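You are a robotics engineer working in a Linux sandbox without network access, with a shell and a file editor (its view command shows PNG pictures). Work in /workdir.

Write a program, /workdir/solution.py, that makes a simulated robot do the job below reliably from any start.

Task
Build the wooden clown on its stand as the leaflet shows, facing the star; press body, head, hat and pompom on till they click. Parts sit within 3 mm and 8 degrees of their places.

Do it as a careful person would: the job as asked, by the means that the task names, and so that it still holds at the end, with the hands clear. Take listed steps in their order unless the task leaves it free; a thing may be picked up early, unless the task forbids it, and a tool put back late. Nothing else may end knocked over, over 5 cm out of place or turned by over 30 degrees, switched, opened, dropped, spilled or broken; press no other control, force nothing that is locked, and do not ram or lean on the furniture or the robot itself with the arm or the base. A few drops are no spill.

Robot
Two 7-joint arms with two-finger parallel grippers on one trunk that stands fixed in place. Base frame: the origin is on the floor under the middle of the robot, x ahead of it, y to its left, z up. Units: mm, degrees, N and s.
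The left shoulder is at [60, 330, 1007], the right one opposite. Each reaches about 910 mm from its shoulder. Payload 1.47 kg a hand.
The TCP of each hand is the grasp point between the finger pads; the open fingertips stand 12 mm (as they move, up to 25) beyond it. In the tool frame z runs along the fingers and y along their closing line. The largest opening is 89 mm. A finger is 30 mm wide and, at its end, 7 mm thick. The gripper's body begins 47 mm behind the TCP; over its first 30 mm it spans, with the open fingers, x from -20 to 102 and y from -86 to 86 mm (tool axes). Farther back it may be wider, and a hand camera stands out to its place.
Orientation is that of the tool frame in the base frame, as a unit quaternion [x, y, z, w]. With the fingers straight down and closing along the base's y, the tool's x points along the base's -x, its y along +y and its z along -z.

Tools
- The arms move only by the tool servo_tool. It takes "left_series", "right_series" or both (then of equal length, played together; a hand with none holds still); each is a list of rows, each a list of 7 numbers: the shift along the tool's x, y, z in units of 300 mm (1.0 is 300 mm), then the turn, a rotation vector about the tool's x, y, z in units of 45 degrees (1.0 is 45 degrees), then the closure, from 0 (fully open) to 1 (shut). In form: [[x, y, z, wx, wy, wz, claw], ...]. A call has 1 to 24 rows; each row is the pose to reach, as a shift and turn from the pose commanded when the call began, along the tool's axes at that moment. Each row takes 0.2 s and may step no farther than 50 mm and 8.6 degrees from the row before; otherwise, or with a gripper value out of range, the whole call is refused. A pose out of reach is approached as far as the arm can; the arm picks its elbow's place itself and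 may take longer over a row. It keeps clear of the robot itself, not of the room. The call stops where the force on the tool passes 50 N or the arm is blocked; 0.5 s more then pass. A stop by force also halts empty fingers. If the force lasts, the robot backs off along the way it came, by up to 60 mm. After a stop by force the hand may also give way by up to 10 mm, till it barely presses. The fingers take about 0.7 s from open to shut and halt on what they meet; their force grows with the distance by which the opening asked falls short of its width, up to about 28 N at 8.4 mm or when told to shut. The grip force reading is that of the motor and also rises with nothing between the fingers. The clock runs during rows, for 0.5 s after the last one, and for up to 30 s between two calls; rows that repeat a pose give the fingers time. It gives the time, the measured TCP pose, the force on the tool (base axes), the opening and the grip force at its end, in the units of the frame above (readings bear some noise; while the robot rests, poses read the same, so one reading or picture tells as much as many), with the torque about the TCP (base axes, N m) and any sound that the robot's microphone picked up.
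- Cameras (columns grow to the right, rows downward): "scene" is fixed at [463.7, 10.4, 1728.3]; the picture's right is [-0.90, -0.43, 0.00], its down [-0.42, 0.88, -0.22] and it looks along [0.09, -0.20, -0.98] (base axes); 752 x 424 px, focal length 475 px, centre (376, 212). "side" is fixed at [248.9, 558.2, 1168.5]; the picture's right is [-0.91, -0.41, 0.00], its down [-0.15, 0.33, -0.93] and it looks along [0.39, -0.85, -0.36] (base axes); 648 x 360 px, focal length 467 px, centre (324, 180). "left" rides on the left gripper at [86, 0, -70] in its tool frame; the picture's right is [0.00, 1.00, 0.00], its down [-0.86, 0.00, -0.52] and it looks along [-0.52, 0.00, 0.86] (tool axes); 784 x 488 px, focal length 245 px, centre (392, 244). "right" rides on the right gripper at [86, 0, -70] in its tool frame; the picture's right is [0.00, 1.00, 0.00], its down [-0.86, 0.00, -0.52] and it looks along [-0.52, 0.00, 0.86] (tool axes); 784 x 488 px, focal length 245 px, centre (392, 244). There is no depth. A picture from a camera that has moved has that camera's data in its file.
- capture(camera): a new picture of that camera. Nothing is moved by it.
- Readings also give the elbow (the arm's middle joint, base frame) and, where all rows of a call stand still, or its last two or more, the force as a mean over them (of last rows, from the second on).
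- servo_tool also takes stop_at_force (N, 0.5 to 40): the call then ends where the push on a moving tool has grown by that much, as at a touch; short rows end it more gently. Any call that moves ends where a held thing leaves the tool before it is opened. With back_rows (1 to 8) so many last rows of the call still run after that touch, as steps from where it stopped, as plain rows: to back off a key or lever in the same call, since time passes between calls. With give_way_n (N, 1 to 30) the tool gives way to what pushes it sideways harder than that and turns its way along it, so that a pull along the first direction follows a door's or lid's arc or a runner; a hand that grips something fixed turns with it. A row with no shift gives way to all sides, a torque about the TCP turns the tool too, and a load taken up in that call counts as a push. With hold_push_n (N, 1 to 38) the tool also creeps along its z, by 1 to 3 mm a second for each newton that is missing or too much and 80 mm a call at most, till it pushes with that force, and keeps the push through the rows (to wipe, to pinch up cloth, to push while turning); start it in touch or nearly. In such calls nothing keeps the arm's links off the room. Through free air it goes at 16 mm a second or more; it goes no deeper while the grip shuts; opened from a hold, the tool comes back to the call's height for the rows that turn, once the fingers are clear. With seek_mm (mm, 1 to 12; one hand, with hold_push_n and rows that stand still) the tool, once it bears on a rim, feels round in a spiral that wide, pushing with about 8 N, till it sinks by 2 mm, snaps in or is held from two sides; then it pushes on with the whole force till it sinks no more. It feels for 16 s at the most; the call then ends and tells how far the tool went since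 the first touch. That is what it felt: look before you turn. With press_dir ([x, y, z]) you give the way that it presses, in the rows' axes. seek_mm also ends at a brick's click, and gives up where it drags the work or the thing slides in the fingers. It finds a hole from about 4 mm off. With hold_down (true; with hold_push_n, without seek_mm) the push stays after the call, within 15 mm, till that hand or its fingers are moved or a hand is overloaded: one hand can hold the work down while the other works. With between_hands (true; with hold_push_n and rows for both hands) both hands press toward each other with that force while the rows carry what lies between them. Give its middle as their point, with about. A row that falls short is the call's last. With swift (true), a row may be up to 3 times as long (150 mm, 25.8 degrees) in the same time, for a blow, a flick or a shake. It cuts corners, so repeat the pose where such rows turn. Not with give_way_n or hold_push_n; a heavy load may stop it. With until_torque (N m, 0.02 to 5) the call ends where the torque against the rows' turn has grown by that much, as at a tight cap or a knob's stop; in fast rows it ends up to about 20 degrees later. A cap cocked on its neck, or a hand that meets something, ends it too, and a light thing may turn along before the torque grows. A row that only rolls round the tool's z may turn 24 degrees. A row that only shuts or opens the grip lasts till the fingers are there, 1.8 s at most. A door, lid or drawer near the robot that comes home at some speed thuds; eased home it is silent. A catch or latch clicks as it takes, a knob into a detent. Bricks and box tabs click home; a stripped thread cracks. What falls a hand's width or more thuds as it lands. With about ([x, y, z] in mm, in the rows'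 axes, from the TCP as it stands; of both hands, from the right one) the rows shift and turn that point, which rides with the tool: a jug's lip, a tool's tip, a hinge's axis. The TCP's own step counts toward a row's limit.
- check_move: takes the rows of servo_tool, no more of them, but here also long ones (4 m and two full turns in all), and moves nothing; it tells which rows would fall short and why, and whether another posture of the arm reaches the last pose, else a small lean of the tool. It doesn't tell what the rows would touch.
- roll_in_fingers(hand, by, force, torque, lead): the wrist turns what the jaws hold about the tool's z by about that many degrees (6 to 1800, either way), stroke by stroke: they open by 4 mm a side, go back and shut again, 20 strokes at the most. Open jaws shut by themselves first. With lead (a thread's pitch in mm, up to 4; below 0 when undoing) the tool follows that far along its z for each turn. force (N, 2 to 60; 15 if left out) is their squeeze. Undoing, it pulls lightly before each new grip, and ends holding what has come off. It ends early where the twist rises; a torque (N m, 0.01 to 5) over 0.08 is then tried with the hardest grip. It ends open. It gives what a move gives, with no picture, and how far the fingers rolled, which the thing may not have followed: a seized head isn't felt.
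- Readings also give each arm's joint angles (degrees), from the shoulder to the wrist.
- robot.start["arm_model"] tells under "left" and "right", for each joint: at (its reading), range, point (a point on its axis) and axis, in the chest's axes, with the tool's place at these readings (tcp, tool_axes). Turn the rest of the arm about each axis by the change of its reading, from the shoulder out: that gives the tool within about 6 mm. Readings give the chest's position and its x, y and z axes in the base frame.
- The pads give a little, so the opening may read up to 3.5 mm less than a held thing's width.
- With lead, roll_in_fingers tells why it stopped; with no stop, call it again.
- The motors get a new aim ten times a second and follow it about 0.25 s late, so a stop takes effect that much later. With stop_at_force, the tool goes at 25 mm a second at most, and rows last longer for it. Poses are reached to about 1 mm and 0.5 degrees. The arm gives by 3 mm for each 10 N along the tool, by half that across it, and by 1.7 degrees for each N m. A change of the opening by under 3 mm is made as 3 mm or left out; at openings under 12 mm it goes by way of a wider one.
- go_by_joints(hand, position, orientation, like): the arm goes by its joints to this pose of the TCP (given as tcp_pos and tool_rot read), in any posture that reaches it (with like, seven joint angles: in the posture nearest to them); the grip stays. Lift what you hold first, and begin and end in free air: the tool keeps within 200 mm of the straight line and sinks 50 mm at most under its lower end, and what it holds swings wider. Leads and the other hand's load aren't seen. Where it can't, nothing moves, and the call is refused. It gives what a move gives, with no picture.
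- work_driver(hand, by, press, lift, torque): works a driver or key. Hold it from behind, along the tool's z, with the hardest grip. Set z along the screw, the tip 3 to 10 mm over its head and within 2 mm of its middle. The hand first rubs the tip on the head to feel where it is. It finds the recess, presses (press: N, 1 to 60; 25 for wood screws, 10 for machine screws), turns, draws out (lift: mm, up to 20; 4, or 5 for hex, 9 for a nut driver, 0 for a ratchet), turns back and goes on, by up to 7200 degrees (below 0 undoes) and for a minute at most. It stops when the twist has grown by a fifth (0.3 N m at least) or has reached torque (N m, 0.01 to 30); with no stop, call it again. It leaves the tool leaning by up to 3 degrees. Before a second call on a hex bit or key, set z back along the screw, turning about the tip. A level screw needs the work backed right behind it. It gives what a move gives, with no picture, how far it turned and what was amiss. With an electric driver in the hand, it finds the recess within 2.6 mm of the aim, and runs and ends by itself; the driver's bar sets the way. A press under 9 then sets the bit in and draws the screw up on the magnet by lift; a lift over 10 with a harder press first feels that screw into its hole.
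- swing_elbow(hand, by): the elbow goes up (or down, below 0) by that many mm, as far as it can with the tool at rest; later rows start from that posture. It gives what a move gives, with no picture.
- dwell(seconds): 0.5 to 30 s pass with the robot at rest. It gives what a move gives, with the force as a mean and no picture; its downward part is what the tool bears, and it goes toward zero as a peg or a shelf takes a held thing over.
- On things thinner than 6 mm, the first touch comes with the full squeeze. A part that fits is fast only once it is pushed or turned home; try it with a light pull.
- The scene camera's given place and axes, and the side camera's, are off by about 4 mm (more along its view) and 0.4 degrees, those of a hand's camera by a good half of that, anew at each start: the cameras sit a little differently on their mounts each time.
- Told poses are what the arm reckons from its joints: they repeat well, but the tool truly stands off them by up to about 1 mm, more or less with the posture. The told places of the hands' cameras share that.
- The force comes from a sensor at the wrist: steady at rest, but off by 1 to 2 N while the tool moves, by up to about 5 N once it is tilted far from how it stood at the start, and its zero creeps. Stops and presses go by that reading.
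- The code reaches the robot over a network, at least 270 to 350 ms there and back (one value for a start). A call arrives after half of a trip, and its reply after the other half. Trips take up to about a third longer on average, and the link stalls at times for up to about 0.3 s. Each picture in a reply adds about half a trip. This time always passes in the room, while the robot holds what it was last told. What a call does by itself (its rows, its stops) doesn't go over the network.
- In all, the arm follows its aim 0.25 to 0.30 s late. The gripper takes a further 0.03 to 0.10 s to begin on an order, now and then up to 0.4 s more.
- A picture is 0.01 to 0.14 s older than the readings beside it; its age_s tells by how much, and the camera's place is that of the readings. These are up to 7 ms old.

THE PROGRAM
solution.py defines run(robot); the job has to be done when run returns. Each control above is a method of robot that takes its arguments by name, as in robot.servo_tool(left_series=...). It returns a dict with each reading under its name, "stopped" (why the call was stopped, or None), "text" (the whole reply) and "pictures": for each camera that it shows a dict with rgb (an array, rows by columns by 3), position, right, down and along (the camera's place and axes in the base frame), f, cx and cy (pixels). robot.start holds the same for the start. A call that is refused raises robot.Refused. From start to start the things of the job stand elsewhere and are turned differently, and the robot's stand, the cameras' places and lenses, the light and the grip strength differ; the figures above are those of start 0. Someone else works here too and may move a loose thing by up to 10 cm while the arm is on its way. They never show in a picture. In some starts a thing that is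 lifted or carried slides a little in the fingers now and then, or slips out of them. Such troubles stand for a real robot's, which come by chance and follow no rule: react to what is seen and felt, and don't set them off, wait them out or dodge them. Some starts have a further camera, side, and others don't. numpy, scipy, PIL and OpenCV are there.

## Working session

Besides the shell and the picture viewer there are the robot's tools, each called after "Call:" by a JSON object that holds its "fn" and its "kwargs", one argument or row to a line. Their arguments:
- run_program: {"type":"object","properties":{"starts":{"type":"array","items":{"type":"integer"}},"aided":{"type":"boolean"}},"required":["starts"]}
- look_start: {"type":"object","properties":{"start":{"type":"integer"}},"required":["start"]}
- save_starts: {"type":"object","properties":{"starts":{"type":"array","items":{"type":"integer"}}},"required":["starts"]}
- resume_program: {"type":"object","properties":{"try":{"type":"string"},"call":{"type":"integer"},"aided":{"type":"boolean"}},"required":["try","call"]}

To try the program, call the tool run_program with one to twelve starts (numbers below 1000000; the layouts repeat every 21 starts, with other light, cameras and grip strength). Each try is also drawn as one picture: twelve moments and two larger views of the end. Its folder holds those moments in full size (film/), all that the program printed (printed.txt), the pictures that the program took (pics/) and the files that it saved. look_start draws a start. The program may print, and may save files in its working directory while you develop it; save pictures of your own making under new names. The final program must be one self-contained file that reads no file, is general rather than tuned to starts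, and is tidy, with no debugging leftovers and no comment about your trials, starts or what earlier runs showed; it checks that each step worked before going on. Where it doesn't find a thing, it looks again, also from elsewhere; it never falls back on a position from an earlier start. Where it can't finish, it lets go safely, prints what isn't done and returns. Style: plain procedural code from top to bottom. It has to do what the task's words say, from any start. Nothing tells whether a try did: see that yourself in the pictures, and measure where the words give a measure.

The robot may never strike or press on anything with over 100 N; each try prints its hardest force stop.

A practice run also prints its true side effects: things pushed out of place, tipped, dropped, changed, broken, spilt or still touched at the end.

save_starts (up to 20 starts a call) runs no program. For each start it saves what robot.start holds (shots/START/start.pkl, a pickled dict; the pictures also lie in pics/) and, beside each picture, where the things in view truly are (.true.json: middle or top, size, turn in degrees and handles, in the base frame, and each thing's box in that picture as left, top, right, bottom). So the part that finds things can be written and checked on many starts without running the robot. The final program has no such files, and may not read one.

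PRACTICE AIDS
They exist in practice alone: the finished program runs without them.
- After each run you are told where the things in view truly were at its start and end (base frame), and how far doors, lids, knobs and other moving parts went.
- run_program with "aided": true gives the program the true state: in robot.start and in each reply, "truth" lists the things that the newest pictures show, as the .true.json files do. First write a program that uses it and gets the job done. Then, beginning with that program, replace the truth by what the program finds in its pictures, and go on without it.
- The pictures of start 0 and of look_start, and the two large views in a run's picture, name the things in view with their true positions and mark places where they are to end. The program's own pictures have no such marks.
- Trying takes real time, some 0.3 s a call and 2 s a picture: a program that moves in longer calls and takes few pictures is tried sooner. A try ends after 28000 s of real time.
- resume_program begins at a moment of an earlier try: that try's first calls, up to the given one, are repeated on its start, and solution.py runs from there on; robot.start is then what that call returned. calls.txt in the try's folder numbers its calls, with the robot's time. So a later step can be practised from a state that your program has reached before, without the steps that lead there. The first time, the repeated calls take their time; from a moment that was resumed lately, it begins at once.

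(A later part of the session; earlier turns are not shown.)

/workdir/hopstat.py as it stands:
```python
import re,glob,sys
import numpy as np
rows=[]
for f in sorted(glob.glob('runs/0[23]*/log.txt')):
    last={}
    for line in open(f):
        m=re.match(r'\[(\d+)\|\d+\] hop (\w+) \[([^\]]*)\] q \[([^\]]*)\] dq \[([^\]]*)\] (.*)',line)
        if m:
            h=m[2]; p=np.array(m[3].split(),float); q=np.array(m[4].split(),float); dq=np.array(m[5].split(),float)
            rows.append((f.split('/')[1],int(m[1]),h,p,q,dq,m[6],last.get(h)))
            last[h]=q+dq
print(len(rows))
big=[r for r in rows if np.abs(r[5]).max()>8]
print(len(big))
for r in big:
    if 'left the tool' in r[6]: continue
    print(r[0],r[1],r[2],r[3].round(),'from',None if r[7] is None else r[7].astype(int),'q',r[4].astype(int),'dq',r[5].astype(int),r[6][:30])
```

```bash
cd /workdir; sed -i 's/>8\]/>float(sys.argv[1])]/; s#runs/0\[23\]\*#runs/0*#' hopstat.py; ./py hopstat.py 32 | cut -c1-220 | tail -70
```

```text
46824
57
014_start0 1313 left [ 503. -150.  887.] from [ 54  46 -35 118  74 -52 -11] q [115  84 -62 115  58 -29  10] dq [-29 -24  36  -8   0 -29 -36] None
014_start12 622 left [501. -88. 952.] from [117  65 -68 131  36 -18 -83] q [126  72 -78 132  23 -14 -88] dq [ -5  -7  12  -9  47  -6 -49] None
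014_start12 2000 left [525. -56. 974.] from [111  86 -78 120  32 -14  -6] q [124  83 -80 132  33 -12  -7] dq [-13 -21  21 -14  49 -21 -63] None
014_start3 332 left [ 708.  412. 1181.] from [ 15  19 -41  81  84 -14  -2] q [ 55  41 -58 106  65 -43  20] dq [ 13  34 -41  15 -55  25  84] None
014_start3 401 left [478. -70. 985.] from [120  86 -87 129 -10 -12   3] q [134  82 -90 137 -12  -6   0] dq [-24  35 -29 -23 -69 -37  91] None
014_start7 1548 left [401.  39. 850.] from [138  59 -77 147   1  23   5] q [147  68 -76 151  11   8  17] dq [ -2 -10  -6  -1 -40   1  30] None
014_start7 1558 left [472. -30. 828.] from [130  76 -74 142 -12 -11  50] q [128  79 -72 140  -2 -15  44] dq [  2  -1  -7  -3 -38   3  32] stopped in row 1 (left hand): 
015_start0 609 left [ 647. -109.  856.] from [  34   41    7   95   45  -11 -114] q [  56   64   -9   90   42  -55 -111] dq [-22   4  33  -4 -10 -11 -23] None
015_start1 501 left [ 527. -148.  888.] from [  0  40  27 120 -42 -36  89] q [ 60  52   0 107  42 -66 136] dq [-29  10  39  -4 -13 -14 -26] None
015_start10 1557 left [619. -86. 892.] from [ -2  13  -2 121 -83 -16  41] q [  4  59  24 102 -48 -54  62] dq [-31  31  50  12  28  26 -73] None
015_start10 2543 right [ 699. -195.  989.] from [  0  -7  -1 132  -6   3 -60] q [  10   30   -7  125  -20  -58 -109] dq [ 39  17 -52  -3  -2 -10  36] None
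015_start3 632 left [588.   9. 878.] from [  4  14  13 129 -28 -12  -6] q [ 35  21   1 127  19 -11 -84] dq [  4   1 -14  -2 -57   0  52] None
015_start4 459 left [542.  67. 945.] from [-38  38  49 139 -31 -32  66] q [-50  65  64 145 -37 -47 100] dq [ 49 -29 -53  -8  -7 -29  45] None
015_start6 1625 left [675.  17. 968.] from [  17   20    6   97   45    7 -106] q [  27   41    0  116    0  -62 -101] dq [ 50  38 -77   0  -1  -1  74] None
015_start9 1470 left [697.  34. 937.] from [  0   5   3 123 -16  -1 -27] q [ 14  48   3 108 -24 -62 -51] dq [ 36  14 -52  -4   9 -10  39] None
016_start1 983 left [652. -86. 942.] from [  9  14  -1 115  42  26 -63] q [  39   46   -1  107    9  -55 -105] dq [ 43  29 -70   1 -12   3  71] None
016_start1 1084 left [ 511. -164.  892.] from [  3   8   9 122 -26   0 -27] q [ 21  54  14 107 -47 -61 -51] dq [-37  25  49  10  10  27 -53] None
016_start1 1220 left [603. -97. 890.] from [ 21  17  23 129  88 -21 -91] q [ 49  54  -3 107  26 -67 -76] dq [-39  18  55  -4 -16 -11 -45] None
016_start1 1284 left [ 590. -104.  899.] from [-13  41  38 117 -34 -13  24] q [-14  67  49 109 -51 -37  40] dq [-13  19  24   8  33  12 -52] None
016_start10 1839 right [ 700. -302.  849.] from [ 19  30 -23 123  11 -14 -36] q [  15   29  -16  109   72   27 -102] dq [-36   2  42   8 -13 -37   6] stopped (right hand): the arm 
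016_start11 802 right [667.   3. 942.] from [ 49  47 -14  76 -34  29  71] q [ 25  35   1  77  11  54 -10] dq [ 15  14  -7  -5 -31 -23  59] stopped (right hand): the forc
016_start12 1469 left [ 578. -109.  970.] from [  7  10  -3 111 -24   7  39] q [ 19  44  10 110 -40 -62  93] dq [-44  36  67  11  25  27 -78] None
016_start20 1607 left [ 649.   99. 1038.] from [  6  14  11  97   3   3 -93] q [ 14  23   2 130 -15 -60 -81] dq [ 60  59 -96  -6   2 -19  85] None
016_start20 1610 left [732. 352. 981.] from [ 74  82 -94 124 -13 -79   4] q [ 39  56 -55 119   1 -67 -27] dq [ 11  25 -25   0   1   0  33] None
016_start20 2657 left [ 709.   74. 1015.] from [  4  37  13  97  17 -18  19] q [  0  42  10 105 -41 -59 -71] dq [ 52  30 -84  -8  27 -24  57] None
016_start3 1160 left [601.   6. 911.] from [ 40  41  -7 103  55 -35  12] q [ 66  46 -22 121  45 -59 -78] dq [-51   8  61  -6 -11 -23 -37] None
016_start4 1724 left [ 648.  346. 1055.] from [ 22  23   5 108  50  11 -26] q [  36   24  -17  125   60  -60 -114] dq [-64  15  75  -5 -13 -25 -24] None
016_start8 238 left [754. 178. 988.] from [ -37   62   70  106   -8   -3 -132] q [ -27   58   41  105  -35  -56 -142] dq [-27  12  38  -2 182  81 157] None
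016_start8 250 left [754. 178. 988.] from [ -37   62   70  106   -7   -3 -134] q [ -27   58   41  105  -35  -56 -142] dq [-27  12  37  -2 182  81 157] None
017_start10 1519 left [659.  26. 946.] from [ -16   48   52  118  -44    6 -106] q [ -44   88   76  118  -34  -20 -119] dq [ -2   9  14   2  49   1 -53] None
017_start10 1520 left [659.  26. 946.] from [ -46   97   90  120   15  -19 -172] q [ -44   88   76  118  -34  -20 -119] dq [ -2   9  14   2  49   1 -53] None
017_start10 1522 left [659.  26. 946.] from [ -46   97   90  120   15  -19 -172] q [ -44   88   76  118  -34  -20 -119] dq [ -2   8  13   3  43   2 -46] None
017_start17 1716 right [ 782. -336. 1084.] from [ 21  23  -1 103  44  10 -80] q [  42   38  -41  105   38  -34 -107] dq [ 18  23 -43   5 -50   6  75] None
018_start34 1046 left [ 665.  268. 1189.] from [ -9 -39  -1 139   3  60 -11] q [-20  -2  24 132  -5 -34  11] dq [-70 -17  55  -3 -26  -5  38] None
018_start39 1290 right [ 624. -162. 1018.] from [  5  -4   9 143  10  45 -58] q [ 43   0 -25 135  11  -5 -87] dq [-34   0  35   0   2   0  -2] None
019_start43 1269 left [ 732.  177. 1096.] from [-20 -12  15 126 -16  11 -12] q [-28  28  34 112 -40 -37 -23] dq [ 39  -2 -50  -4  -6 -11  24] None
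020_start57 1510 left [613. -18. 882.] from [-20  40  37 122 -30 -16   8] q [-24  66  48 116 -50 -42  22] dq [-12  15  18   6  18  11 -33] None
024_start100 1680 left [729.  67. 993.] from [ -28   42   45  105  -45   -9 -104] q [ -35   68   61  101  -60  -27 -124] dq [ -6  11  16   8  30   7 -41] None
024_start105 1474 left [ 794.  199. 1102.] from [-27  -1  15 125   1  29 -43] q [-33  45  57 104  -5 -36 -56] dq [ -7  32  42  -4  31  -6 -70] None
029_start115 1251 left [665.  44. 960.] from [ -31   53   56  116  -40   -4 -101] q [ -43   83   70  115  -54  -25 -118] dq [ -5  13  16   7  49   7 -57] None
029_start115 1253 left [665.  44. 960.] from [ -48   96   86  122   -5  -18 -175] q [ -43   83   70  115  -54  -25 -118] dq [ -5  12  14   7  42   6 -49] None
030_start130 1332 left [ 746.  248. 1063.] from [-37  30  43 116 -15   0 -62] q [-58  54  71 116 -28 -27 -68] dq [ -3  13  17   2  38   2 -47] None
034_start13 2896 left [ 612.   -0. 1029.] from [ -1  28  36 130  -8   4 -55] q [-43  72  76 125 -38 -30  33] dq [ -3  16  16   4  40   5 -48] None
034_start9 964 right [ 455. -135. 1068.] from [   0   56   -2   89   92  106 -153] q [ -4   2  11 103  36  94 -81] dq [  0  56 -13 -18  53  15 -70] stopped (right hand): the arm 
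034_start9 967 right [ 558.  -40. 1050.] from [  -4   58   -2   85   89  109 -151] q [  -4   -1   21  131  115   52 -152] dq [  0  59 -23 -45 -25  56   1] stopped (right hand): the arm 
035_start137 1719 left [609.  -7. 896.] from [-28 -10  31 126 -28  23  -7] q [-33  75  57 119 -50 -37  16] dq [-10  20  19   7  35  11 -50] None
035_start140 375 left [ 657.  173. 1182.] from [ -9 -39  -1 139   3  60 -11] q [  8   0   5 131  -5 -35  10] dq [113 -38 -84  -6  45 -12 -72] None
035_start144 556 right [677. -60. 868.] from [  6  33   6 129 -24 -27   6] q [  7  36  11  93  42  41 -89] dq [-25   7  20  22 -57 -50  69] stopped (right hand): the arm 
```

```bash
cd /workdir; grep -B6 -A8 "STOPPED" runs/034_start9/log.txt | cut -c1-260 | head -50; grep -h refused runs/03[045]*/log.txt | wc -l; grep -h refused runs/035*/log.txt | cut -c1-200 | head -30
```

```text
[960|156]   rival score 1.33 support 0.83 against 1.33 0.82 <err [-0.9  0.1  0.6] tilt 23/23 yaw 1>
[960|156] hold arm 2 support 0.82 of 199 score 1.33 shift [ 0.  -0.1 -0.3] turn [1.1 0.4 0.2] <err [-0.6  0.7  1.4] tilt 22/23 yaw 0>   marked 0.40
[960|156] == arm mount left tilt 45 width 13.6
[962|156] glide right [ 615.9 -128.7  881. ] err [-1.4  5.3  1.5] F [-0.6 -2.7  0.7] w 25.3 
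[962|156] route right by [0, np.int32(71), np.int32(1)] of 89 tries 0 room 20
[964|156] hop right [ 455.3 -135.1 1068.5] q [ -4.   2.  11. 103.  36.  94. -81.] dq [ -0.  56. -13. -18.  53.  15. -70.] stopped (right hand): the arm was blocked; the commanded pose is now the measured one
[964|156] STOPPED the right forearm leant on something, up to 37 N | stops so far: 1 | stopped (right hand): the arm was blocked; the commanded pose is now the measured one [ 612.7 -128.   880.6] [ 455.3 -135.1 1068.5]
[964|156] SETBACK the right arm was stopped on its way
[964|156] plan arm left total 0.0 first 0.0 grips 4435 1
[964|156] == arm mount left tilt 45 width 13.6
[965|156] glide right [ 612.2 -129.7  880.8] err [-1.8  6.7  2.6] F [-0.9 -2.1  0.8] w 25.3 
[965|156] route right by [0, np.int32(89), np.int32(1)] of 93 tries 56 room 20
[967|156] hop right [ 558.2  -40.3 1049.5] q [  -4.   -1.   21.  131.  115.   52. -152.] dq [ -0.  59. -23. -45. -25.  56.   1.] stopped (right hand): the arm was blocked; the commanded pose is now the measured one
[967|156] STOPPED the right forearm leant on something, up to 39 N | hardest press of base, trunk or arm so far: 38 N | stops so far: 2 | stopped (right hand): the arm was blocked; the commanded pose is now the measured one [ 615.5 -126.9  884.4] [ 558.2  -40.
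[967|156] SETBACK the right arm was stopped on its way
[967|157] plan arm left total 0.0 first 0.0 grips 4435 1
[967|157] == arm mount left tilt 45 width 13.6
[968|157] glide right [ 616.3 -129.1  885.7] err [-0.4  5.8  3.2] F [-0.6 -2.4  0.9] w 25.3 
[968|157] route right by [0, np.int32(8), np.int32(52), np.int32(1)] of 85 tries 57 room 20
[970|157] hop right [ 616.6 -130.4  980.3] q [  13.   48.  -26.   92.  104.  121. -143.] dq [-0. -0.  0.  0. -0. -0.  0.] None
[972|157] hop right [ 393.2  -45.4 1127.7] q [  11.    8.   -4.  109.   69.  113. -128.] dq [-0. -0.  0.  0.  0. -0. -0.] None
[974|157] hop right [ 389.2 -167.7 1070.7] q [ -0. -18.   2. 125.  39.  89. -70.] dq [ 0. -0. -0.  0.  0. -0. -0.] None
5
[1609|321] refused left [ 15.2  58.4   8.3  40.7  34.9  98.7 -60.1] [37.  55.  -0.5 39.9 -7.6 95.2 12.5] other [-12.7 -44.1   7.9 139.5  10.2  64.9 -13.8]
[1643|239] refused right [  13.7   43.2   17.3   69.4   83.6   14.8 -115. ] [   3.    72.5    7.1   33.5   38.1   81.9 -104. ] other [ -8.3 -38.8  -1.1 138.7   2.8  60.2 -10.2]
```

```bash
cd /workdir; grep -n -B4 -A12 "stand is not where" runs/035_start139/log.txt | grep -v -E "\] (hop|route|glide)" | cut -c1-220 | head -70
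```

```text
697-[707|127] picture p100 right body mount
698-[707|127] still there? stand support 0.39 of 241 moved [ 0.7 -0.   0. ] [-0.  -0.   0.5] 
699:[707|127] SETBACK the stand is not where it was
701-[712|127] watch left no. 0 cost 4.0 range 120 slope 13 azimuth -79
702-[712|127] picture p101 left body mount
707-[720|128] watch left no. 0 cost 4.9 range 105 slope 59 azimuth 6
708-[720|128] picture p102 left body mount
--
723-[739|134] picture p104 right body mount
724-[739|134] still there? stand support 0.37 of 225 moved [ 0.6 -0.   0. ] [-0.  -0.   0.3] 
725:[739|134] SETBACK the stand is not where it was
727-[744|134] watch left no. 0 cost 4.3 range 152 slope 23 azimuth -72
728-[744|134] picture p105 left body mount
732-[750|135] watch left no. 0 cost 4.9 range 105 slope 42 azimuth 27
733-[750|135] picture p106 left body mount
--
750-[771|140] picture p108 right body mount
751-[771|140] still there? stand support 0.37 of 224 moved [ 0.4 -0.   0. ] [-0.  -0.   0.1] 
752:[771|140] SETBACK the stand is not where it was
754-[777|141] watch left no. 0 cost 3.9 range 135 slope 24 azimuth -76
755-[777|141] picture p109 left body mount
759-[783|142] watch left no. 0 cost 5.2 range 116 slope 52 azimuth 16
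760-[783|142] picture p110 left body mount
```

```bash
cd /workdir; ./lg 035_start137 1 | grep -n -A60 "head is not where" | cut -c1-220 | head -130
```

```text
344:[1312|245] SETBACK the head is not where it was
345-[1315|245] route right by [0, np.int32(12), np.int32(1)] of 44 tries 0 room 20
346-[1320|246] route right by [0, np.int32(2), np.int32(9), np.int32(1)] of 34 tries 9 room 20
347-[1327|246] route right by [0, np.int32(5), np.int32(1)] of 46 tries 1 room 20
348-[1333|247] still there? stand support 0.88 of 152 moved [-0.2 -0.6 -0. ] [-0. 0. -0.1] 
349-[1333|248] spin head by -90 votes -0.01 against -0.58
350-[1333|251] spin head by -60 votes -0.01 against -0.48
351-[1333|251] spin head by -66 votes -0.01 against -0.52
352-[1333|251] spin head by 24 votes 0.00 against -0.32
353-[1333|251] spin head by -42 votes -0.01 against -0.30
354-[1333|252] spin head by 156 votes -0.01 against -0.81
355-[1333|252] spin head by 24 votes 0.00 against -0.33
356-[1343|253] route right by [0, np.int32(21), np.int32(1)] of 37 tries 3 room 20
357-[1350|254] route right by [0, np.int32(12), np.int32(1)] of 42 tries 0 room 20
358-[1358|255] spin head by 24 votes -0.04 against -0.49
359-[1358|255] spin head by 24 votes -0.04 against -0.50
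360-[1358|255] spin head by 42 votes -0.02 against -0.44
361-[1358|256] inspected head score 0.62 
362-[1358|257] spin head by -48 votes -0.01 against -0.26
363-[1365|259] route right by [0, np.int32(37), np.int32(1)] of 84 tries 2 room 20
364-[1384|259] route right by [0, np.int32(47), np.int32(1)] of 121 tries 0 room 20
365-[1397|259] route right by [0, np.int32(82), np.int32(1)] of 104 tries 0 room 20
366-[1432|263] still there? stand support 0.75 of 4928 moved [ 0.1 0.2 -0.1] [ 0. 0. -0.] 
367-[1432|268] spin head by -48 votes -0.02 against -0.32
368-[1432|273] spin head by 42 votes -0.02 against -0.41
369-[1432|273] spin head by -102 votes -0.00 against -0.92
370-[1432|273] spin head by 30 votes 0.00 against -0.37
371-[1432|274] spin head by 90 votes -0.01 against -0.41
372-[1432|274] spin head by 72 votes -0.00 against -1.73
373-[1432|275] route right by [0, np.int32(41), np.int32(1)] of 42 tries 2 room 20
374-[1457|276] route right by [0, np.int32(25), np.int32(1)] of 38 tries 0 room 20
375-[1463|277] spin head by 42 votes 0.03 against -0.26
376-[1463|277] spin head by 72 votes 0.02 against -1.53
377-[1463|278] spin head by -138 votes 0.00 against -1.06
378-[1463|278] spin head by 60 votes -0.00 against -1.55
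379-[1463|278] spin head by 42 votes 0.03 against -0.26
380-[1463|278] spin head by 30 votes 0.02 against -0.24
381-[1463|279] spin head by 60 votes 0.02 against -1.56
382-[1463|279] spin head by 66 votes 0.00 against -0.53
383-[1463|279] spin head by 72 votes 0.02 against -1.53
384-[1463|279] inspected head score 0.90 
385-[1463|283] spin head by 48 votes 0.00 against -0.61
386-[1463|284] spin head by 72 votes -0.03 against -1.13
387-[1463|284] spin head by 126 votes -0.02 against -1.71
388-[1463|288] spin head by -90 votes -0.01 against -0.57
389-[1463|288] spin head by 36 votes -0.04 against -0.45
390-[1463|289] spin head by -126 votes -0.00 against -0.35
391-[1463|289] spin head by 54 votes -0.01 against -1.18
392-[1463|290] spin head by 36 votes 1.34 against 0.86
393-[1463|290] SETBACK the head is nowhere to be seen
394-[1479|290] route right by [0, np.int32(26), np.int32(1)] of 33 tries 0 room 20
395-[1484|291] route right by [0, np.int32(6), np.int32(1)] of 32 tries 2 room 20
396-[1491|291] route right by [0, np.int32(20), np.int32(1)] of 38 tries 1 room 20
397-[1497|291] still there? stand support 0.81 of 395 moved [ 0. -0.2 -0. ] [-0. 0. 0.1] 
398-[1497|292] spin head by -84 votes -0.02 against -0.29
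399-[1497|292] spin head by -102 votes -0.02 against -0.32
400-[1497|292] spin head by -102 votes -0.02 against -0.32
401-[1497|293] spin head by -54 votes -0.00 against -0.26
402-[1497|293] spin head by -60 votes -0.01 against -0.53
403-[1497|294] spin head by 54 votes -0.01 against -0.29
404-[1497|295] spin head by 54 votes -0.01 against -0.29
```

```bash
cd /workdir; cat dev.py; ./lg 035_start139 1 690 860 | cut -c1-200 | head -70
```

```text
import sys,glob,json,pickle,time,os
for m in sorted(glob.glob('/workdir/src/*.py')): exec(compile(open(m).read(),m,'exec'))
from PIL import Image
DEV['out']=sys.stdout
np.set_printoptions(precision=2,suppress=True,linewidth=220)
KIND={'doll stand':'stand','clown shoe':'shoe','ankle frill':'frill','striped leg bead':'bead','clown body':'body','clown arm':'arm','neck ruff':'ruff','clown head':'head','yarn hair ring':'hair','clown hat':'hat','pompom':'pompom','wooden balloon':'balloon'}
build_models(); build_colour_table(); ROOM['top']=740.
def sheet(ims,cols,out='/tmp/a.png'):
    h,w=ims[0].shape[:2]
    W=np.zeros((h*((len(ims)+cols-1)//cols),w*cols,3),np.uint8)
    for k,i in enumerate(ims): W[(k//cols)*h:(k//cols+1)*h,(k%cols)*w:(k%cols+1)*w]=i
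    Image.fromarray(W).save(out)
def show(pic,things,around=(),half=None,size=360,ctr=None,label=''):
    P=centre_of(things[0]) if ctr is None else ctr
    half=half or MODELS[things[0]['kind']]['radius']*1.25+3
    uv,d=project(pic,P); r=half*pic['f']/d; k=size/2/r
    A=np.array([[1/k,0,uv[0]-r-.5+.5/k],[0,1/k,uv[1]-r-.5+.5/k]])
    im=np.clip(cv2.warpAffine(pic['rgb']*[1.05,1.15,1.2],A,(size,size),flags=cv2.INTER_CUBIC|cv2.WARP_INVERSE_MAP),0,255).astype(np.uint8)
    for t in things:
        line=outline(pic,MODELS[t['kind']]['pieces'],t['pose'],bodies_in(pic,[o for o in [*things,*around] if o is not t]))
        if line is None: continue
        off,fitn=find_edges(pic,line,2)
        for p,n,o,f in zip(line['pixels'],line['normals'],off*line['coarse'],fitn):
            a=(p-uv+r)*k; b=(p+n*o-uv+r)*k
            cv2.circle(im,(int(a[0]),int(a[1])),1,(255,0,255),-1)
            if f>0.12: cv2.line(im,(int(a[0]),int(a[1])),(int(b[0]),int(b[1])),(0,255,0),1)
    if label: cv2.putText(im,label,(3,14),0,0.45,(0,0,0),3); cv2.putText(im,label,(3,14),0,0.45,(255,255,255),1)
    return im
def classes(pic):
    pal=np.array([(90,120,140),(255,255,255),(20,20,20),(255,0,0),(0,60,255),(255,255,0),(200,130,60),(0,220,100)],float)
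    P=MODELS["colours"][pic["index"]][...,:8]
    im=P@pal+(1-P.sum(2,keepdims=True))*[255,0,255]
    im[~pic['clear']]*=0.6
    return im.clip(0,255).astype(np.uint8)
def oldpic(f,h='right',corr=None,table=None):
    c=json.load(open(f.replace('.png','.json')))
    T=frame(c['position'],Rotation.from_matrix(np.array([c['right'],c['down'],c['along']]).T).as_matrix())
    hands=[]
    for k in HANDS:
        tool=T@invert(CAMERA_MOUNT) if k==h else frame(c[k+'_tcp_pos'],Rotation.from_quat(c[k+'_tool_rot']).as_matrix())
        hands.append((hand_pieces(c[k+'_width'])[:10 if k==h else 99],tool))
    p=dict(raw=np.array(Image.open(f).convert('RGB')),pose=T if corr is None else T@corr,f=c['f'],centre=np.array([c['cx'],c['cy']],float),hand=h,hands=hands,doubt=0.4,truth=c.get('truth',[]),name=f)
    develop(p,table_colour([p]) if table is None else table)
    return p
def loadpic(f,table=None):
    s=pickle.load(open(f.replace('.png','.pkl'),'rb'))
    p=dict(raw=np.array(Image.open(f.replace('.pkl','.png')).convert('RGB')),told=s['told'],pose=s['pose'],f=s['f'],centre=s['centre'],hand=s['hand'],doubt=0.4,truth=s['truth'],name=f,state=s,
      hands=[(hand_pieces(s['arms'][h]['opening'])[:10 if h==s['hand'] else None],s['arms'][h]['pose']) for h in HANDS])
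    if table is None: table=s['arms'][s['hand']]['table']
    if table is not None: develop(p,table)
    return p
def loadsurvey(run,cal=True):
    n=int(run.split('start')[-1])%21
    load_arms(pickle.load(open(f'/workdir/shots/{n%20}/start.pkl','rb')))
    ps=[loadpic(f) for f in sorted(glob.glob(f'/workdir/runs/{run}/p0*.png'))[:12]]
    ROOM.update(top=740.0, front=490.0, wall=-480.0, leaflet=([0],[845.0]), clutter=np.zeros((0, 3)))
    for h in HANDS: ARMS[h]['table']=table_colour([p for p in ps if p['hand']==h])
    for p in ps: develop(p,ARMS[p['hand']]['table'])
    for h in HANDS: ARMS[h]['mount']=np.eye(4)
    for p in ps: p['pose']=p['told']
    if cal:
        fit(ps,[],[],reaches=(16,10,6,3,2),calibrate=True)
        measure_room(ps)
    truth={}
    for p in ps:
        for t in p['truth'] or []: truth[(t['name'],tuple(t['centre']))]=t
    return ps,[dict(t,kind=KIND[t['name']]) for t in truth.values() if t['name'] in KIND]
RUNS=['007_start2','007_start13','008_start7','008_start8','008_start10','008_start11','008_start14']
def mvec(h): return np.r_[ARMS[h]['mount'][:3,3],to_vector(ARMS[h]['mount'][:3,:3])]
def truepose(t,sign=1):
    R=turn('ZX',t['yaw'],sign*t['tilt']); k=t['kind']
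    return frame(np.array(t['centre'])-R@MODELS[k]['box'],R)
def load12(run,pat):
    ps=[]
    for f in sorted(glob.glob(f'/workdir/runs/{run}_start12/{pat}.png')):
        p=oldpic(f,table=TABLE12); p['told']=p['pose']; p['pose']=p['told']@ARMS['right']['mount']
        p['truth']=[dict(t,kind=KIND[t['name']]) for t in p['truth'] if t['name'] in KIND]
        ps.append(p)
    return ps
def init12():
    global TABLE12
    load_arms(pickle.load(open('/workdir/shots/12/start.pkl','rb')))
    TABLE12=table_colour([oldpic(f) for f in glob.glob('/workdir/runs/004_start12/*_0.png')])
    ps=load12('004','*_0')[:8]
    fit(ps,[],[],reaches=(16,10,6,3,2),calibrate=True)
def loadclose(run):
    """survey + close pictures, things from truth; returns list of scenes (pictures, thing, around)"""
    ps,tr=loadsurvey(run)
    things=[dict(kind=t['kind'],pose=truepose(t),truth=t) for t in tr]
    for f in sorted(glob.glob(f'/workdir/runs/{run}/p0*.png'))[12:]:
        p=loadpic(f); p['pose']=p['told']@ARMS[p['hand']]['mount']; ps.append(p)
    for t in things:
        t['pics']=[p for p in ps if any(x['name']==t['truth']['name'] and x['centre']==t['truth']['centre'] for x in p['truth']) and within(p,project(p,centre_of(t))[0],10) and project(p,centre_of(t))[1]<230]
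        t['pics'].sort(key=lambda p:(p['state']['tag']!=t['kind'],project(p,centre_of(t))[1]))
    return ps,things
def boxc(t): return apply(t['pose'],MODELS[t['kind']]['box'][None])[0]
def restore(run,name):
    """state at a picture"""
    n=int(run.split('start')[-1])%21
    load_arms(pickle.load(open(f'/workdir/shots/{n%20}/start.pkl','rb')))
    s=pickle.load(open(f'/workdir/runs/{run}/{name}.pkl','rb'))
    ROOM.update(s['room'],clutter=np.zeros((0,3))); THINGS[:]=[dict(t) for t in s['things']]
    for h in HANDS:
        ARMS[h].update({k:v for k,v in s['arms'][h].items() if v is not None}); ARMS[h]['parked']=inverse(h,PARKING[h])[0][0]
        ARMS[h]['load']=None if s['loads'][h] is None else THINGS[s['loads'][h]]
        ARMS[h].setdefault('width',ARMS[h]['opening'])
    DEV['truth']=s['truth']
    return s
def pics(run,*ns): return [loadpic(f'/workdir/runs/{run}/p{n:03d}.png') for n in ns]
def restore_room(run,name):
    s=restore(run,name); ROOM.update(pickle.load(open(f'/workdir/rooms/{run}.pkl','rb'))['room']); return s
def room_map(scale=1.6,extra=()):
    im=np.full((int(480*scale),int(1000*scale),3),255,np.uint8)
    def px(p): return np.c_[(400-p[:,1])*scale,(920-p[:,0])*scale].astype(int)
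    def dots(p,c):
        for (u,v),cc in zip(px(p),np.broadcast_to(c,(len(p),3))): cv2.circle(im,(u,v),2,tuple(map(int,cc)),-1)
    c=ROOM['clutter']; c=c[np.argsort(c[:,2])]; dots(c,np.c_[np.clip((c[:,2]-740)*2.2,0,255),0*c[:,2]+120,255-np.clip((c[:,2]-740)*2.2,0,255)])
    dots(points_of(known_things()),(0,0,0))
    ys=np.arange(-600,400,2.); dots(np.c_[np.interp(ys,*ROOM['leaflet']),ys],(0,200,0))
    for p,c in extra: dots(p,c)
    return im
def add_clutter(run):
    n=int(run.split('start')[-1])%21
    f=[f for f in sorted(glob.glob('/workdir/rooms/*.pkl')) if int(f.split('start')[-1][:-4])%21==n]
    ROOM['clutter']=pickle.load(open(f[0],'rb'))['room']['clutter'] if f else np.zeros((0,3))
[690|125] still there? body support 0.95 of 173 moved [ 0.1 -0.3 -0.2] [-0.1 -0.1 0. ] 
[696|125] gripped body opening 57.0 of 58.4
[698|125] hold body 1 support 0.81 of 202 score 1.21 shift [-0.1 0. 0.3] turn [ 0.3 0.3 -0.1] marked 0.00
[698|125] == body mount right tilt 75 width 58.4
[698|127] route right by [0, np.int32(85), np.int32(83), np.int32(1)] of 230 tries 37 room 20
[707|127] still there? stand support 0.39 of 241 moved [ 0.7 -0. 0. ] [-0. -0. 0.5] 
[707|127] SETBACK the stand is not where it was
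[712|128] route left by [0, np.int32(47), np.int32(7), np.int32(1)] of 57 tries 13 room 20
[720|129] route left by [0, np.int32(22), np.int32(31), np.int32(1)] of 59 tries 18 room 20
[729|134] found again stand as clown [677. 11. 750.1] score 1.21 
[729|134] plan body right total 0.4 first 0.0 grips 379 1
[729|134] == body mount right tilt 75 width 58.4
[739|134] still there? stand support 0.37 of 225 moved [ 0.6 -0. 0. ] [-0. -0. 0.3] 
[739|134] SETBACK the stand is not where it was
[744|135] route left by [0, np.int32(13), np.int32(1)] of 63 tries 7 room 20
[750|136] route left by [0, np.int32(28), np.int32(22), np.int32(1)] of 51 tries 31 room 20
[760|140] found again stand as clown [677.3 11. 750.1] score 1.11 
[760|140] plan body right total 0.4 first 0.0 grips 379 1
[760|140] == body mount right tilt 75 width 58.4
[771|140] still there? stand support 0.37 of 224 moved [ 0.4 -0. 0. ] [-0. -0. 0.1] 
[771|140] SETBACK the stand is not where it was
[777|142] route left by [0, np.int32(27), np.int32(1)] of 58 tries 11 room 20
[783|142] route left by [0, np.int32(8), np.int32(42), np.int32(31), np.int32(1)] of 53 tries 26 room 20
[794|147] found again stand as clown [677. 10.8 750.1] score 1.09 
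[794|151] plan body right total 15.5 first 0.0 grips 379 115
[794|151] == body pass left tilt 180 width 37.6
[794|153] meeting [ 629.7 -179.9 827.7] cost 7.0 74
[794|154] meeting [ 636. -138.2 816.1] cost 5.8 195
[794|155] meeting [ 662. -155.3 809. ] cost 5.4 162
[812|156] route right by [0, np.int32(172), np.int32(1)] of 204 tries 13 room 20
[828|156] hold body 2 support 0.91 of 321 score 1.32 shift [-1.5 0. 5.1] turn [-0.1 3.3 -0.4] LOOSE SLID marked 0.13
[828|156] SETBACK the body has slid in the fingers
[828|161] plan body right total 7.9 first 0.0 grips 379 112
[828|161] == body set down right tilt 72 width 58.4
[836|161] route left by [0, np.int32(92), np.int32(1)] of 212 tries 1 room 20
[842|162] route right by [0, np.int32(143), np.int32(135), np.int32(1)] of 148 tries 22 room 20
[850|162] hold body 1 support 0.86 of 195 score 1.28 shift [-0.3 -0. 0.4] turn [ 0.1 -0.1 0. ] marked 0.00
[859|162] still there? body support 0.93 of 170 moved [-0.1 -0.7 0. ] [ 0. 0. -0.2] 
[859|162] route right by [0, np.int32(40), np.int32(1)] of 44 tries 8 room 20
```

View /workdir/runs/035_start139/p100.png

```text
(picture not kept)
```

```bash
cd /workdir; cat src/c_vision.py
```

```text
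# ---------------------------------------------------------------- pictures and colours

CAMERA_MOUNT = frame((85.6, 0, -70.4), turn('YZ', -31, 90))
MOUNT_DOUBT = np.repeat([2.5, 0.2], 3)
PLACE_DOUBT = 0.3      # how far a hand may be off its told place, from one posture to the next
ARM_DOUBT = 0.8        # and how far the whole arm may be
FINGER_EDGES = np.array([[(-12, 44.45, 11), (12, 44.45, 11)], [(-14.2, 44.5, -20), (-14.2, 44.5, 8)],
                         [(14.7, 47.5, 11.3), (14.7, 50.5, 11.3)], [(16, 51.1, 9), (16, 51.45, -1)]])
OWN_BODY_ROW = 412     # below this row a hand camera sees its own gripper
COLOUR_LINES = {       # ends of a line in (log red/green, log blue/green) relative to the table, and its width
    TABLE: ((0.0, 0.0), (0.015, -0.015), 0.035), WHITE: ((0.10, -0.05), (0.14, -0.09), 0.04),
    DARK: ((0.08, -0.02), (0.13, -0.07), 0.05), RED: ((0.65, -0.05), (2.4, 0.0), 0.18),
    BLUE: ((-0.22, 0.24), (-1.3, 0.6), 0.11), YELLOW: ((0.2, -0.8), (0.3, -1.9), 0.12),
    WOOD: ((0.25, -0.28), (0.42, -0.62), 0.07), GREEN: ((-0.5, -0.13), (-1.6, -0.25), 0.11)}


def build_colour_table():
    """For every balanced colour, in 64 steps a channel, how likely each colour class is."""
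    levels = np.log((np.arange(64) * 4 + 2 + 6.0) / 134)
    red, green, blue = (axis.ravel() for axis in np.meshgrid(levels, levels, levels, indexing='ij'))
    chroma, light = np.stack([red - green, blue - green], 1), (red + green + blue) / 3
    grain = 0.022 * np.exp(-light)
    likely = np.zeros((len(light), len(COLOUR_LINES)))
    for colour, (start, end, width) in COLOUR_LINES.items():
        line = np.subtract(end, start)
        along = np.clip((chroma - start) @ line / (line @ line), 0, 1)
        off = length(chroma - start - along[:, None] * line) / np.hypot(width, grain)
        likely[:, colour] = (1 + off ** 2 / 6) ** -4
    likely[:, TABLE] /= (1 + np.exp(-(light + 1.1) / 0.1)) * (1 + np.exp((light - 0.3) / 0.04))
    likely[:, WHITE] /= 1 + np.exp(-(light + 0.5) / 0.1)
    likely[:, DARK] /= 1 + np.exp((light + 0.25) / 0.06)
    likely /= likely.sum(1, keepdims=True) + 0.003
    MODELS['colours'] = np.c_[likely, likely[:, WHITE] + likely[:, BLUE]].astype(np.float32)


def colour_index(rgb):
    steps = np.clip(rgb * 0.25, 0, 63).astype(np.int32)
    return (steps[..., 0] << 12) + (steps[..., 1] << 6) + steps[..., 2]


def project(picture, points):
    """Pixels and depths of points (... x 3) in the base frame."""
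    local = (points - picture['pose'][:3, 3]) @ picture['pose'][:3, :3]
    depth = np.maximum(local[..., 2], 1.0)
    return local[..., :2] / depth[..., None] * picture['f'] + picture['centre'], depth


def rays(picture, pixels):
    """The directions of pixels, scaled to unit depth."""
    flat = (pixels - picture['centre']) / picture['f']
    return np.concatenate([flat, np.ones(flat.shape[:-1] + (1,))], -1) @ picture['pose'][:3, :3].T


def within(picture, pixels, border=1):
    size = np.array([picture['raw'].shape[1], OWN_BODY_ROW if picture['hand'] else picture['raw'].shape[0]])
    return ((pixels >= border) & (pixels < size - border)).all(-1)


def index_at(picture, points):
    """The colours that a picture shows at these points, and whether it shows the points at all."""
    pixels, _ = project(picture, points)
    seen = within(picture, pixels)
    column, row = np.where(seen, pixels[..., 0], 0).astype(int), np.where(seen, pixels[..., 1], 0).astype(int)
    return picture['index'][row, column], seen & picture['clear'][row, column]


def table_colour(pictures):
    """The median colour of what lies low in front of the robot, which is mostly table."""
    x, y = np.meshgrid(np.arange(520, 820, 4.0), np.arange(-450, 200, 4.0))
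    spots = np.stack([x.ravel(), y.ravel(), np.full(x.size, ROOM['top'])], 1)
    samples = []
    for picture in pictures:
        pixels = project(picture, spots)[0]
        pixels = pixels[within(picture, pixels)].astype(int)
        samples.append(cv2.blur(picture['raw'], (3, 3))[pixels[:, 1], pixels[:, 0]] + 1.0)
    samples = np.concatenate(samples)
    return np.median(samples / samples[:, 1:2], 0) * np.median(samples[:, 1])


def develop(picture, table):
    """Balances a picture on the table's colour, and marks the pixels that the hands leave clear."""
    picture['rgb'] = picture['raw'] * (128 / table).astype(np.float32)
    picture['index'] = colour_index(cv2.GaussianBlur(picture['rgb'], (0, 0), 0.7))
    picture['clear'] = uncovered(picture, picture['hands'])


def uncovered(picture, bodies):
    """The pixels in which none of some bodies shows; bodies are (pieces, pose) pairs."""
    covered = np.zeros(picture['raw'].shape[:2], np.uint8)
    for pieces, pose in bodies:
        for piece in pieces:
            pixels, depth = project(picture, apply(pose, piece['corners']))
            if (depth > 5).all():
                cv2.fillConvexPoly(covered, cv2.convexHull(pixels.astype(np.int32)), 1)
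    return cv2.dilate(covered, np.ones((3, 3))) == 0


# ---------------------------------------------------------------- fitting models to outlines

def first_hits(origin, directions, bodies):
    """For each ray the depth of the first piece met, and that piece."""
    depth, met = np.full(len(directions), np.inf), np.full(len(directions), None, object)
    axis = unit(unit(directions).mean(0))
    cone = np.arccos(np.clip((unit(directions) @ axis).min(), -1, 1))
    for pieces, pose in bodies:
        start, way = (origin - pose[:3, 3]) @ pose[:3, :3], directions @ pose[:3, :3]
        offsets = np.array([piece['middle'] for piece in pieces]) - start
        ranges = length(offsets)
        spans = np.arcsin(np.minimum(1, np.array([piece['radius'] for piece in pieces]) / ranges))
        spans[spans > 1.57] = np.pi
        for i in np.flatnonzero(np.radians(angle_between(offsets, axis @ pose[:3, :3])) < cone + spans):
            near = np.flatnonzero(unit(way) @ offsets[i] >= np.cos(spans[i]) * ranges[i])
            planes = pieces[i]['planes']
            slope = way[near] @ planes[:, :3].T + 1e-12
            cross = -(planes[:, :3] @ start + planes[:, 3]) / slope
            enter = np.where(slope < 0, cross, -np.inf).max(1)
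            hit = (enter < np.where(slope > 0, cross, np.inf).min(1)) & (enter > 5) & (enter < depth[near])
            depth[near[hit]], met[near[hit]] = enter[hit], pieces[i]
    return depth, met


def outline(picture, pieces, pose, others, spacing=2.0):
    """The visible stretches of a model's outline at which the colour changes."""
    rows = []
    for piece in pieces:
        pixels, depth = project(picture, apply(pose, piece['corners']))
        if depth.min() < 20 or not piece['weight']:
            continue
        ring = cv2.convexHull(pixels.astype(np.float32), returnPoints=False)[:, 0]
        following = np.roll(ring, -1)
        sides = pixels[following] - pixels[ring]
        run = np.r_[0, np.cumsum(length(sides))]
        count = int(np.clip(run[-1] / spacing, 10, 90))
        marks = (np.arange(count) + 0.5) / count * run[-1]
        side = np.searchsorted(run, marks) - 1
        share = (marks - run[side]) / length(sides)[side]
        a, b = ring[side], following[side]
        share = share * depth[a] / (share * depth[a] + (1 - share) * depth[b])
        points = piece['corners'][a] + share[:, None] * (piece['corners'][b] - piece['corners'][a])
        rows.append((points, unit(sides[side])[:, ::-1] * [1, -1], np.full(count, piece, object)))
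    if not rows:
        return None
    points, normals, owner = (np.concatenate(column) for column in zip(*rows))
    pixels, depth = project(picture, apply(pose, points))
    probes = np.concatenate([pixels - 0.5 * normals, pixels + 1.2 * normals])
    reach, met = first_hits(picture['pose'][:3, 3], rays(picture, probes), [(pieces, pose)] + others)
    count = len(points)
    good = within(picture, pixels, 4)
    for i in np.flatnonzero(good):
        beyond = met[count + i]
        hidden = reach[count + i] < depth[i] - 4
        alike = beyond is not None and set(beyond['colours']) & set(owner[i]['colours'])
        good[i] = met[i] is owner[i] and not hidden and not alike
    if good.sum() < 3:
        return None
    colours = np.zeros((good.sum(), TRIM + 1), np.float32)
    for i, piece in enumerate(owner[good]):
        colours[i, list(piece['colours'])] = 1
    rough = np.array([piece['rough'] for piece in owner[good]])
    return dict(points=points[good], normals=normals[good], pixels=pixels[good], colours=colours, pose=pose,
                fuzzy=rough > 0.5, coarse=np.hypot(1, rough * picture['f'] / depth[good]),
                weights=np.array([piece['weight'] for piece in owner[good]]))


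def find_edges(picture, line, reach):
    """For each point of an outline: how many coarse pixels out the picture's edge lies, and how well it fits."""
    steps = np.arange(-reach - 3, reach + 3.1, 0.5)
    outward = line['normals'] * line['coarse'][:, None]
    profile = 0
    for side in (-0.8, 0, 0.8):
        spots = (line['pixels'] + side * outward[:, ::-1] * [1, -1] - 0.5)[:, None] + outward[:, None] * steps[:, None]
        profile = profile + cv2.remap(picture['rgb'], spots.astype(np.float32), None, cv2.INTER_LINEAR,
                                      borderMode=cv2.BORDER_REPLICATE) / 3
    own = (MODELS['colours'][colour_index(profile)] * line['colours'][:, None]).sum(2)
    middle = np.arange(6, len(steps) - 6)
    drop = sum(own[:, middle - k] - own[:, middle + k] for k in (2, 3, 4, 5)) / 4
    drop[(line['colours'].sum(1) != 1) & ~line['fuzzy']] = 0.7
    profile[line['fuzzy']] = 25 * own[line['fuzzy'], :, None]
    slope = length(profile[:, 4:] + profile[:, 3:-1] - profile[:, 1:-3] - profile[:, :-4]) / 3
    before, peak, after = (slope[:, middle - 2 + k] for k in (-1, 0, 1))
    fitness = (peak >= before) * (peak > after) * peak / (peak + 12) * (0.1 + np.clip(drop, 0, 0.9))
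    best = (fitness * np.exp(-0.5 * (steps[middle] / reach) ** 2)).argmax(1)
    pick = np.arange(len(best)), best
    fraction = 0.5 * (before[pick] - after[pick]) / np.minimum(before[pick] - 2 * peak[pick] + after[pick], -1e-6)
    return steps[middle][best] + 0.5 * np.clip(fraction, -1, 1), fitness[pick]


def bodies_in(picture, things):
    return picture['hands'] + [(MODELS[thing['kind']]['pieces'], thing['pose']) for thing in things]


def finger_outline(picture):
    """The straight edges that a camera sees of its own open fingers."""
    shares = np.linspace(0, 1, 10)[:, None]
    points = np.concatenate([start + shares * (end - start) for start, end in FINGER_EDGES])
    ways = np.repeat(unit(FINGER_EDGES[:, 1] - FINGER_EDGES[:, 0]), len(shares), 0)
    points, ways = np.r_[points, points * [1, -1, 1]], np.r_[ways, ways * [-1, 1, -1]]
    tool = picture['told'] @ invert(CAMERA_MOUNT)
    pixels = project(picture, apply(tool, points))[0]
    normals = unit(project(picture, apply(tool, points + ways))[0] - pixels)[:, ::-1] * [1, -1]
    return dict(points=points, normals=normals, pixels=pixels, weights=np.full(len(points), 0.5),
                colours=np.eye(TRIM + 1)[[DARK] * len(points)], pose=tool,
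                fuzzy=np.zeros(len(points), bool), coarse=np.ones(len(points)))


def edge_slopes(picture, line):
    """An outline's points in the base frame, and how far each moves outward in the picture per mm."""
    points = apply(line['pose'], line['points'])
    flat = (line['pixels'] - picture['centre']) / picture['f']
    local = np.c_[line['normals'], -(line['normals'] * flat).sum(1)]
    scale = picture['f'] / project(picture, points)[1] / line['coarse']
    return points, local @ picture['pose'][:3, :3].T * scale[:, None]


def fit(pictures, things, leeways, around=(), reaches=(6, 4, 3, 2, 2), anchor=None, calibrate=False):
    """Moves the things' poses until their outlines lie on the edges in the pictures.

    A leeway is (axes, shifts, turns): how far a thing may well be from where it is thought to be,
    along and about those axes.  Each picture may have been taken a little off its told place; the
    poses come out as the anchor hand reckons them.  When calibrating, the cameras' mounts are
    fitted too.  Each thing gets 'shown', how many points of its outline are in view, and
    'support', the share of them that was found.
    """
    first = [thing['pose'].copy() for thing in things]
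    slip_at, mount_at = 6 * len(things), 6 * len(things) + 3 * len(pictures)
    size = mount_at + 12
    prior = np.zeros((size, size))
    for t, (axes, shifts, turns) in enumerate(leeways):
        prior[6 * t:, 6 * t:][:3, :3] = axes / np.square(shifts) @ axes.T
        prior[6 * t:, 6 * t:][3:6, 3:6] = axes / np.square(turns) @ axes.T
    shared = np.array([[a['hand'] == b['hand'] != anchor for a in pictures] for b in pictures]) * ARM_DOUBT ** 2
    shared = shared + np.eye(len(pictures)) * PLACE_DOUBT ** 2
    prior[slip_at:mount_at, slip_at:mount_at] = np.kron(np.linalg.inv(shared), np.eye(3))
    prior[mount_at:, mount_at:] = np.diag(np.tile(MOUNT_DOUBT, 2) ** -2)
    slips = np.zeros((len(pictures), 3))
    for reach in reaches:
        blocks = []
        for p, picture in enumerate(pictures):
            picture['pose'] = picture['told'] @ ARMS[picture['hand']]['mount']
            for t, thing in list(enumerate(things)) + [(-1, None)] * calibrate:
                view = picture if thing is None else dict(picture, pose=shifted(picture['pose'], slips[p]))
                if thing is None:
                    line = finger_outline(view)
                else:
                    others = bodies_in(view, [other for other in [*things, *around] if other is not thing])
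                    line = outline(view, MODELS[thing['kind']]['pieces'], thing['pose'], others)
                if line is None:
                    continue
                points, push = edge_slopes(view, line)
                slopes = np.zeros((len(points), size))
                if thing is not None:
                    slopes[:, 6 * t:][:, :6] = np.c_[push, np.radians(np.cross(points - centre_of(thing), push))]
                    slopes[:, slip_at + 3 * p:][:, :3] = -push
                if calibrate:
                    axes, lever = view['pose'][:3, :3], points - view['pose'][:3, 3]
                    slopes[:, mount_at + 6 * HANDS.index(view['hand']):][:, :6] = -np.c_[
                        push @ axes, np.radians(np.cross(lever, push) @ axes)]
                blocks.append((slopes, *find_edges(view, line, reach), line['weights'], np.full(len(points), t)))
                if 'record' in DEV: DEV['record'].append((reach, view, thing, line, push, blocks[-1]))  # DEV
        if not blocks:
            for thing in things:
                thing.update(support=0.0, shown=0)
            return
        slopes, offset, fitness, weights, owner = (np.concatenate(column) for column in zip(*blocks))
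        drift = [np.r_[centre_of(thing) - centre_of(dict(thing, pose=start)),
                       to_vector(thing['pose'][:3, :3] @ start[:3, :3].T)] for thing, start in zip(things, first)]
        mounts = [np.r_[ARMS[hand]['mount'][:3, 3], to_vector(ARMS[hand]['mount'][:3, :3])] for hand in HANDS]
        drift = np.concatenate(drift + [slips.ravel()] + mounts)
        step = np.zeros(size)
        for _ in range(4):
            trust = weights * fitness / (1 + ((offset - slopes @ step) / (0.3 * reach)) ** 2)
            weighted = slopes.T * trust
            step = np.linalg.solve(weighted @ slopes + prior, weighted @ offset - prior @ drift)
        if 'record' in DEV: DEV['system'] = (weighted @ slopes + prior, prior @ drift, trust)  # DEV
        slips += step[slip_at:mount_at].reshape(-1, 3)
        for hand, change in zip(HANDS, step[mount_at:].reshape(2, 6) * calibrate):
            ARMS[hand]['mount'] = ARMS[hand]['mount'] @ frame(change[:3], from_vector(change[3:]))
        found = np.minimum(fitness / 0.3, 1) * (np.abs(offset - slopes @ step) < 1.3)
        spread = np.linalg.inv(weighted @ slopes + prior)  # DEV
        DEV['slips'], DEV['mount_spread'], DEV['rms'] = slips, np.sqrt(np.diag(spread))[mount_at:], np.sqrt((trust * (offset - slopes @ step) ** 2).sum() / trust.sum())  # DEV
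        for t, thing in enumerate(things):
            thing['pose'] = nudged(thing['kind'], thing['pose'], step[6 * t:6 * t + 6])
            thing['shown'] = (owner == t).sum()
            thing['support'] = found[owner == t].sum() / (thing['shown'] + 5)
            thing['spread'] = np.sqrt(np.diag(spread)[6 * t:6 * t + 6])  # DEV
    for picture in pictures:
        picture['pose'] = picture['told'] @ ARMS[picture['hand']]['mount']


def centre_of(thing):
    return apply(thing['pose'], MODELS[thing['kind']]['middle'][None])[..., 0, :]


def nudged(kind, poses, steps):
    """Poses shifted by steps[..., :3] and turned about the part's middle by steps[..., 3:]."""
    middle = MODELS[kind]['middle']
    rotation = from_vector(steps[..., 3:]) @ poses[..., :3, :3]
    return frame(poses[..., :3, :3] @ middle + poses[..., :3, 3] + steps[..., :3] - rotation @ middle, rotation)
```

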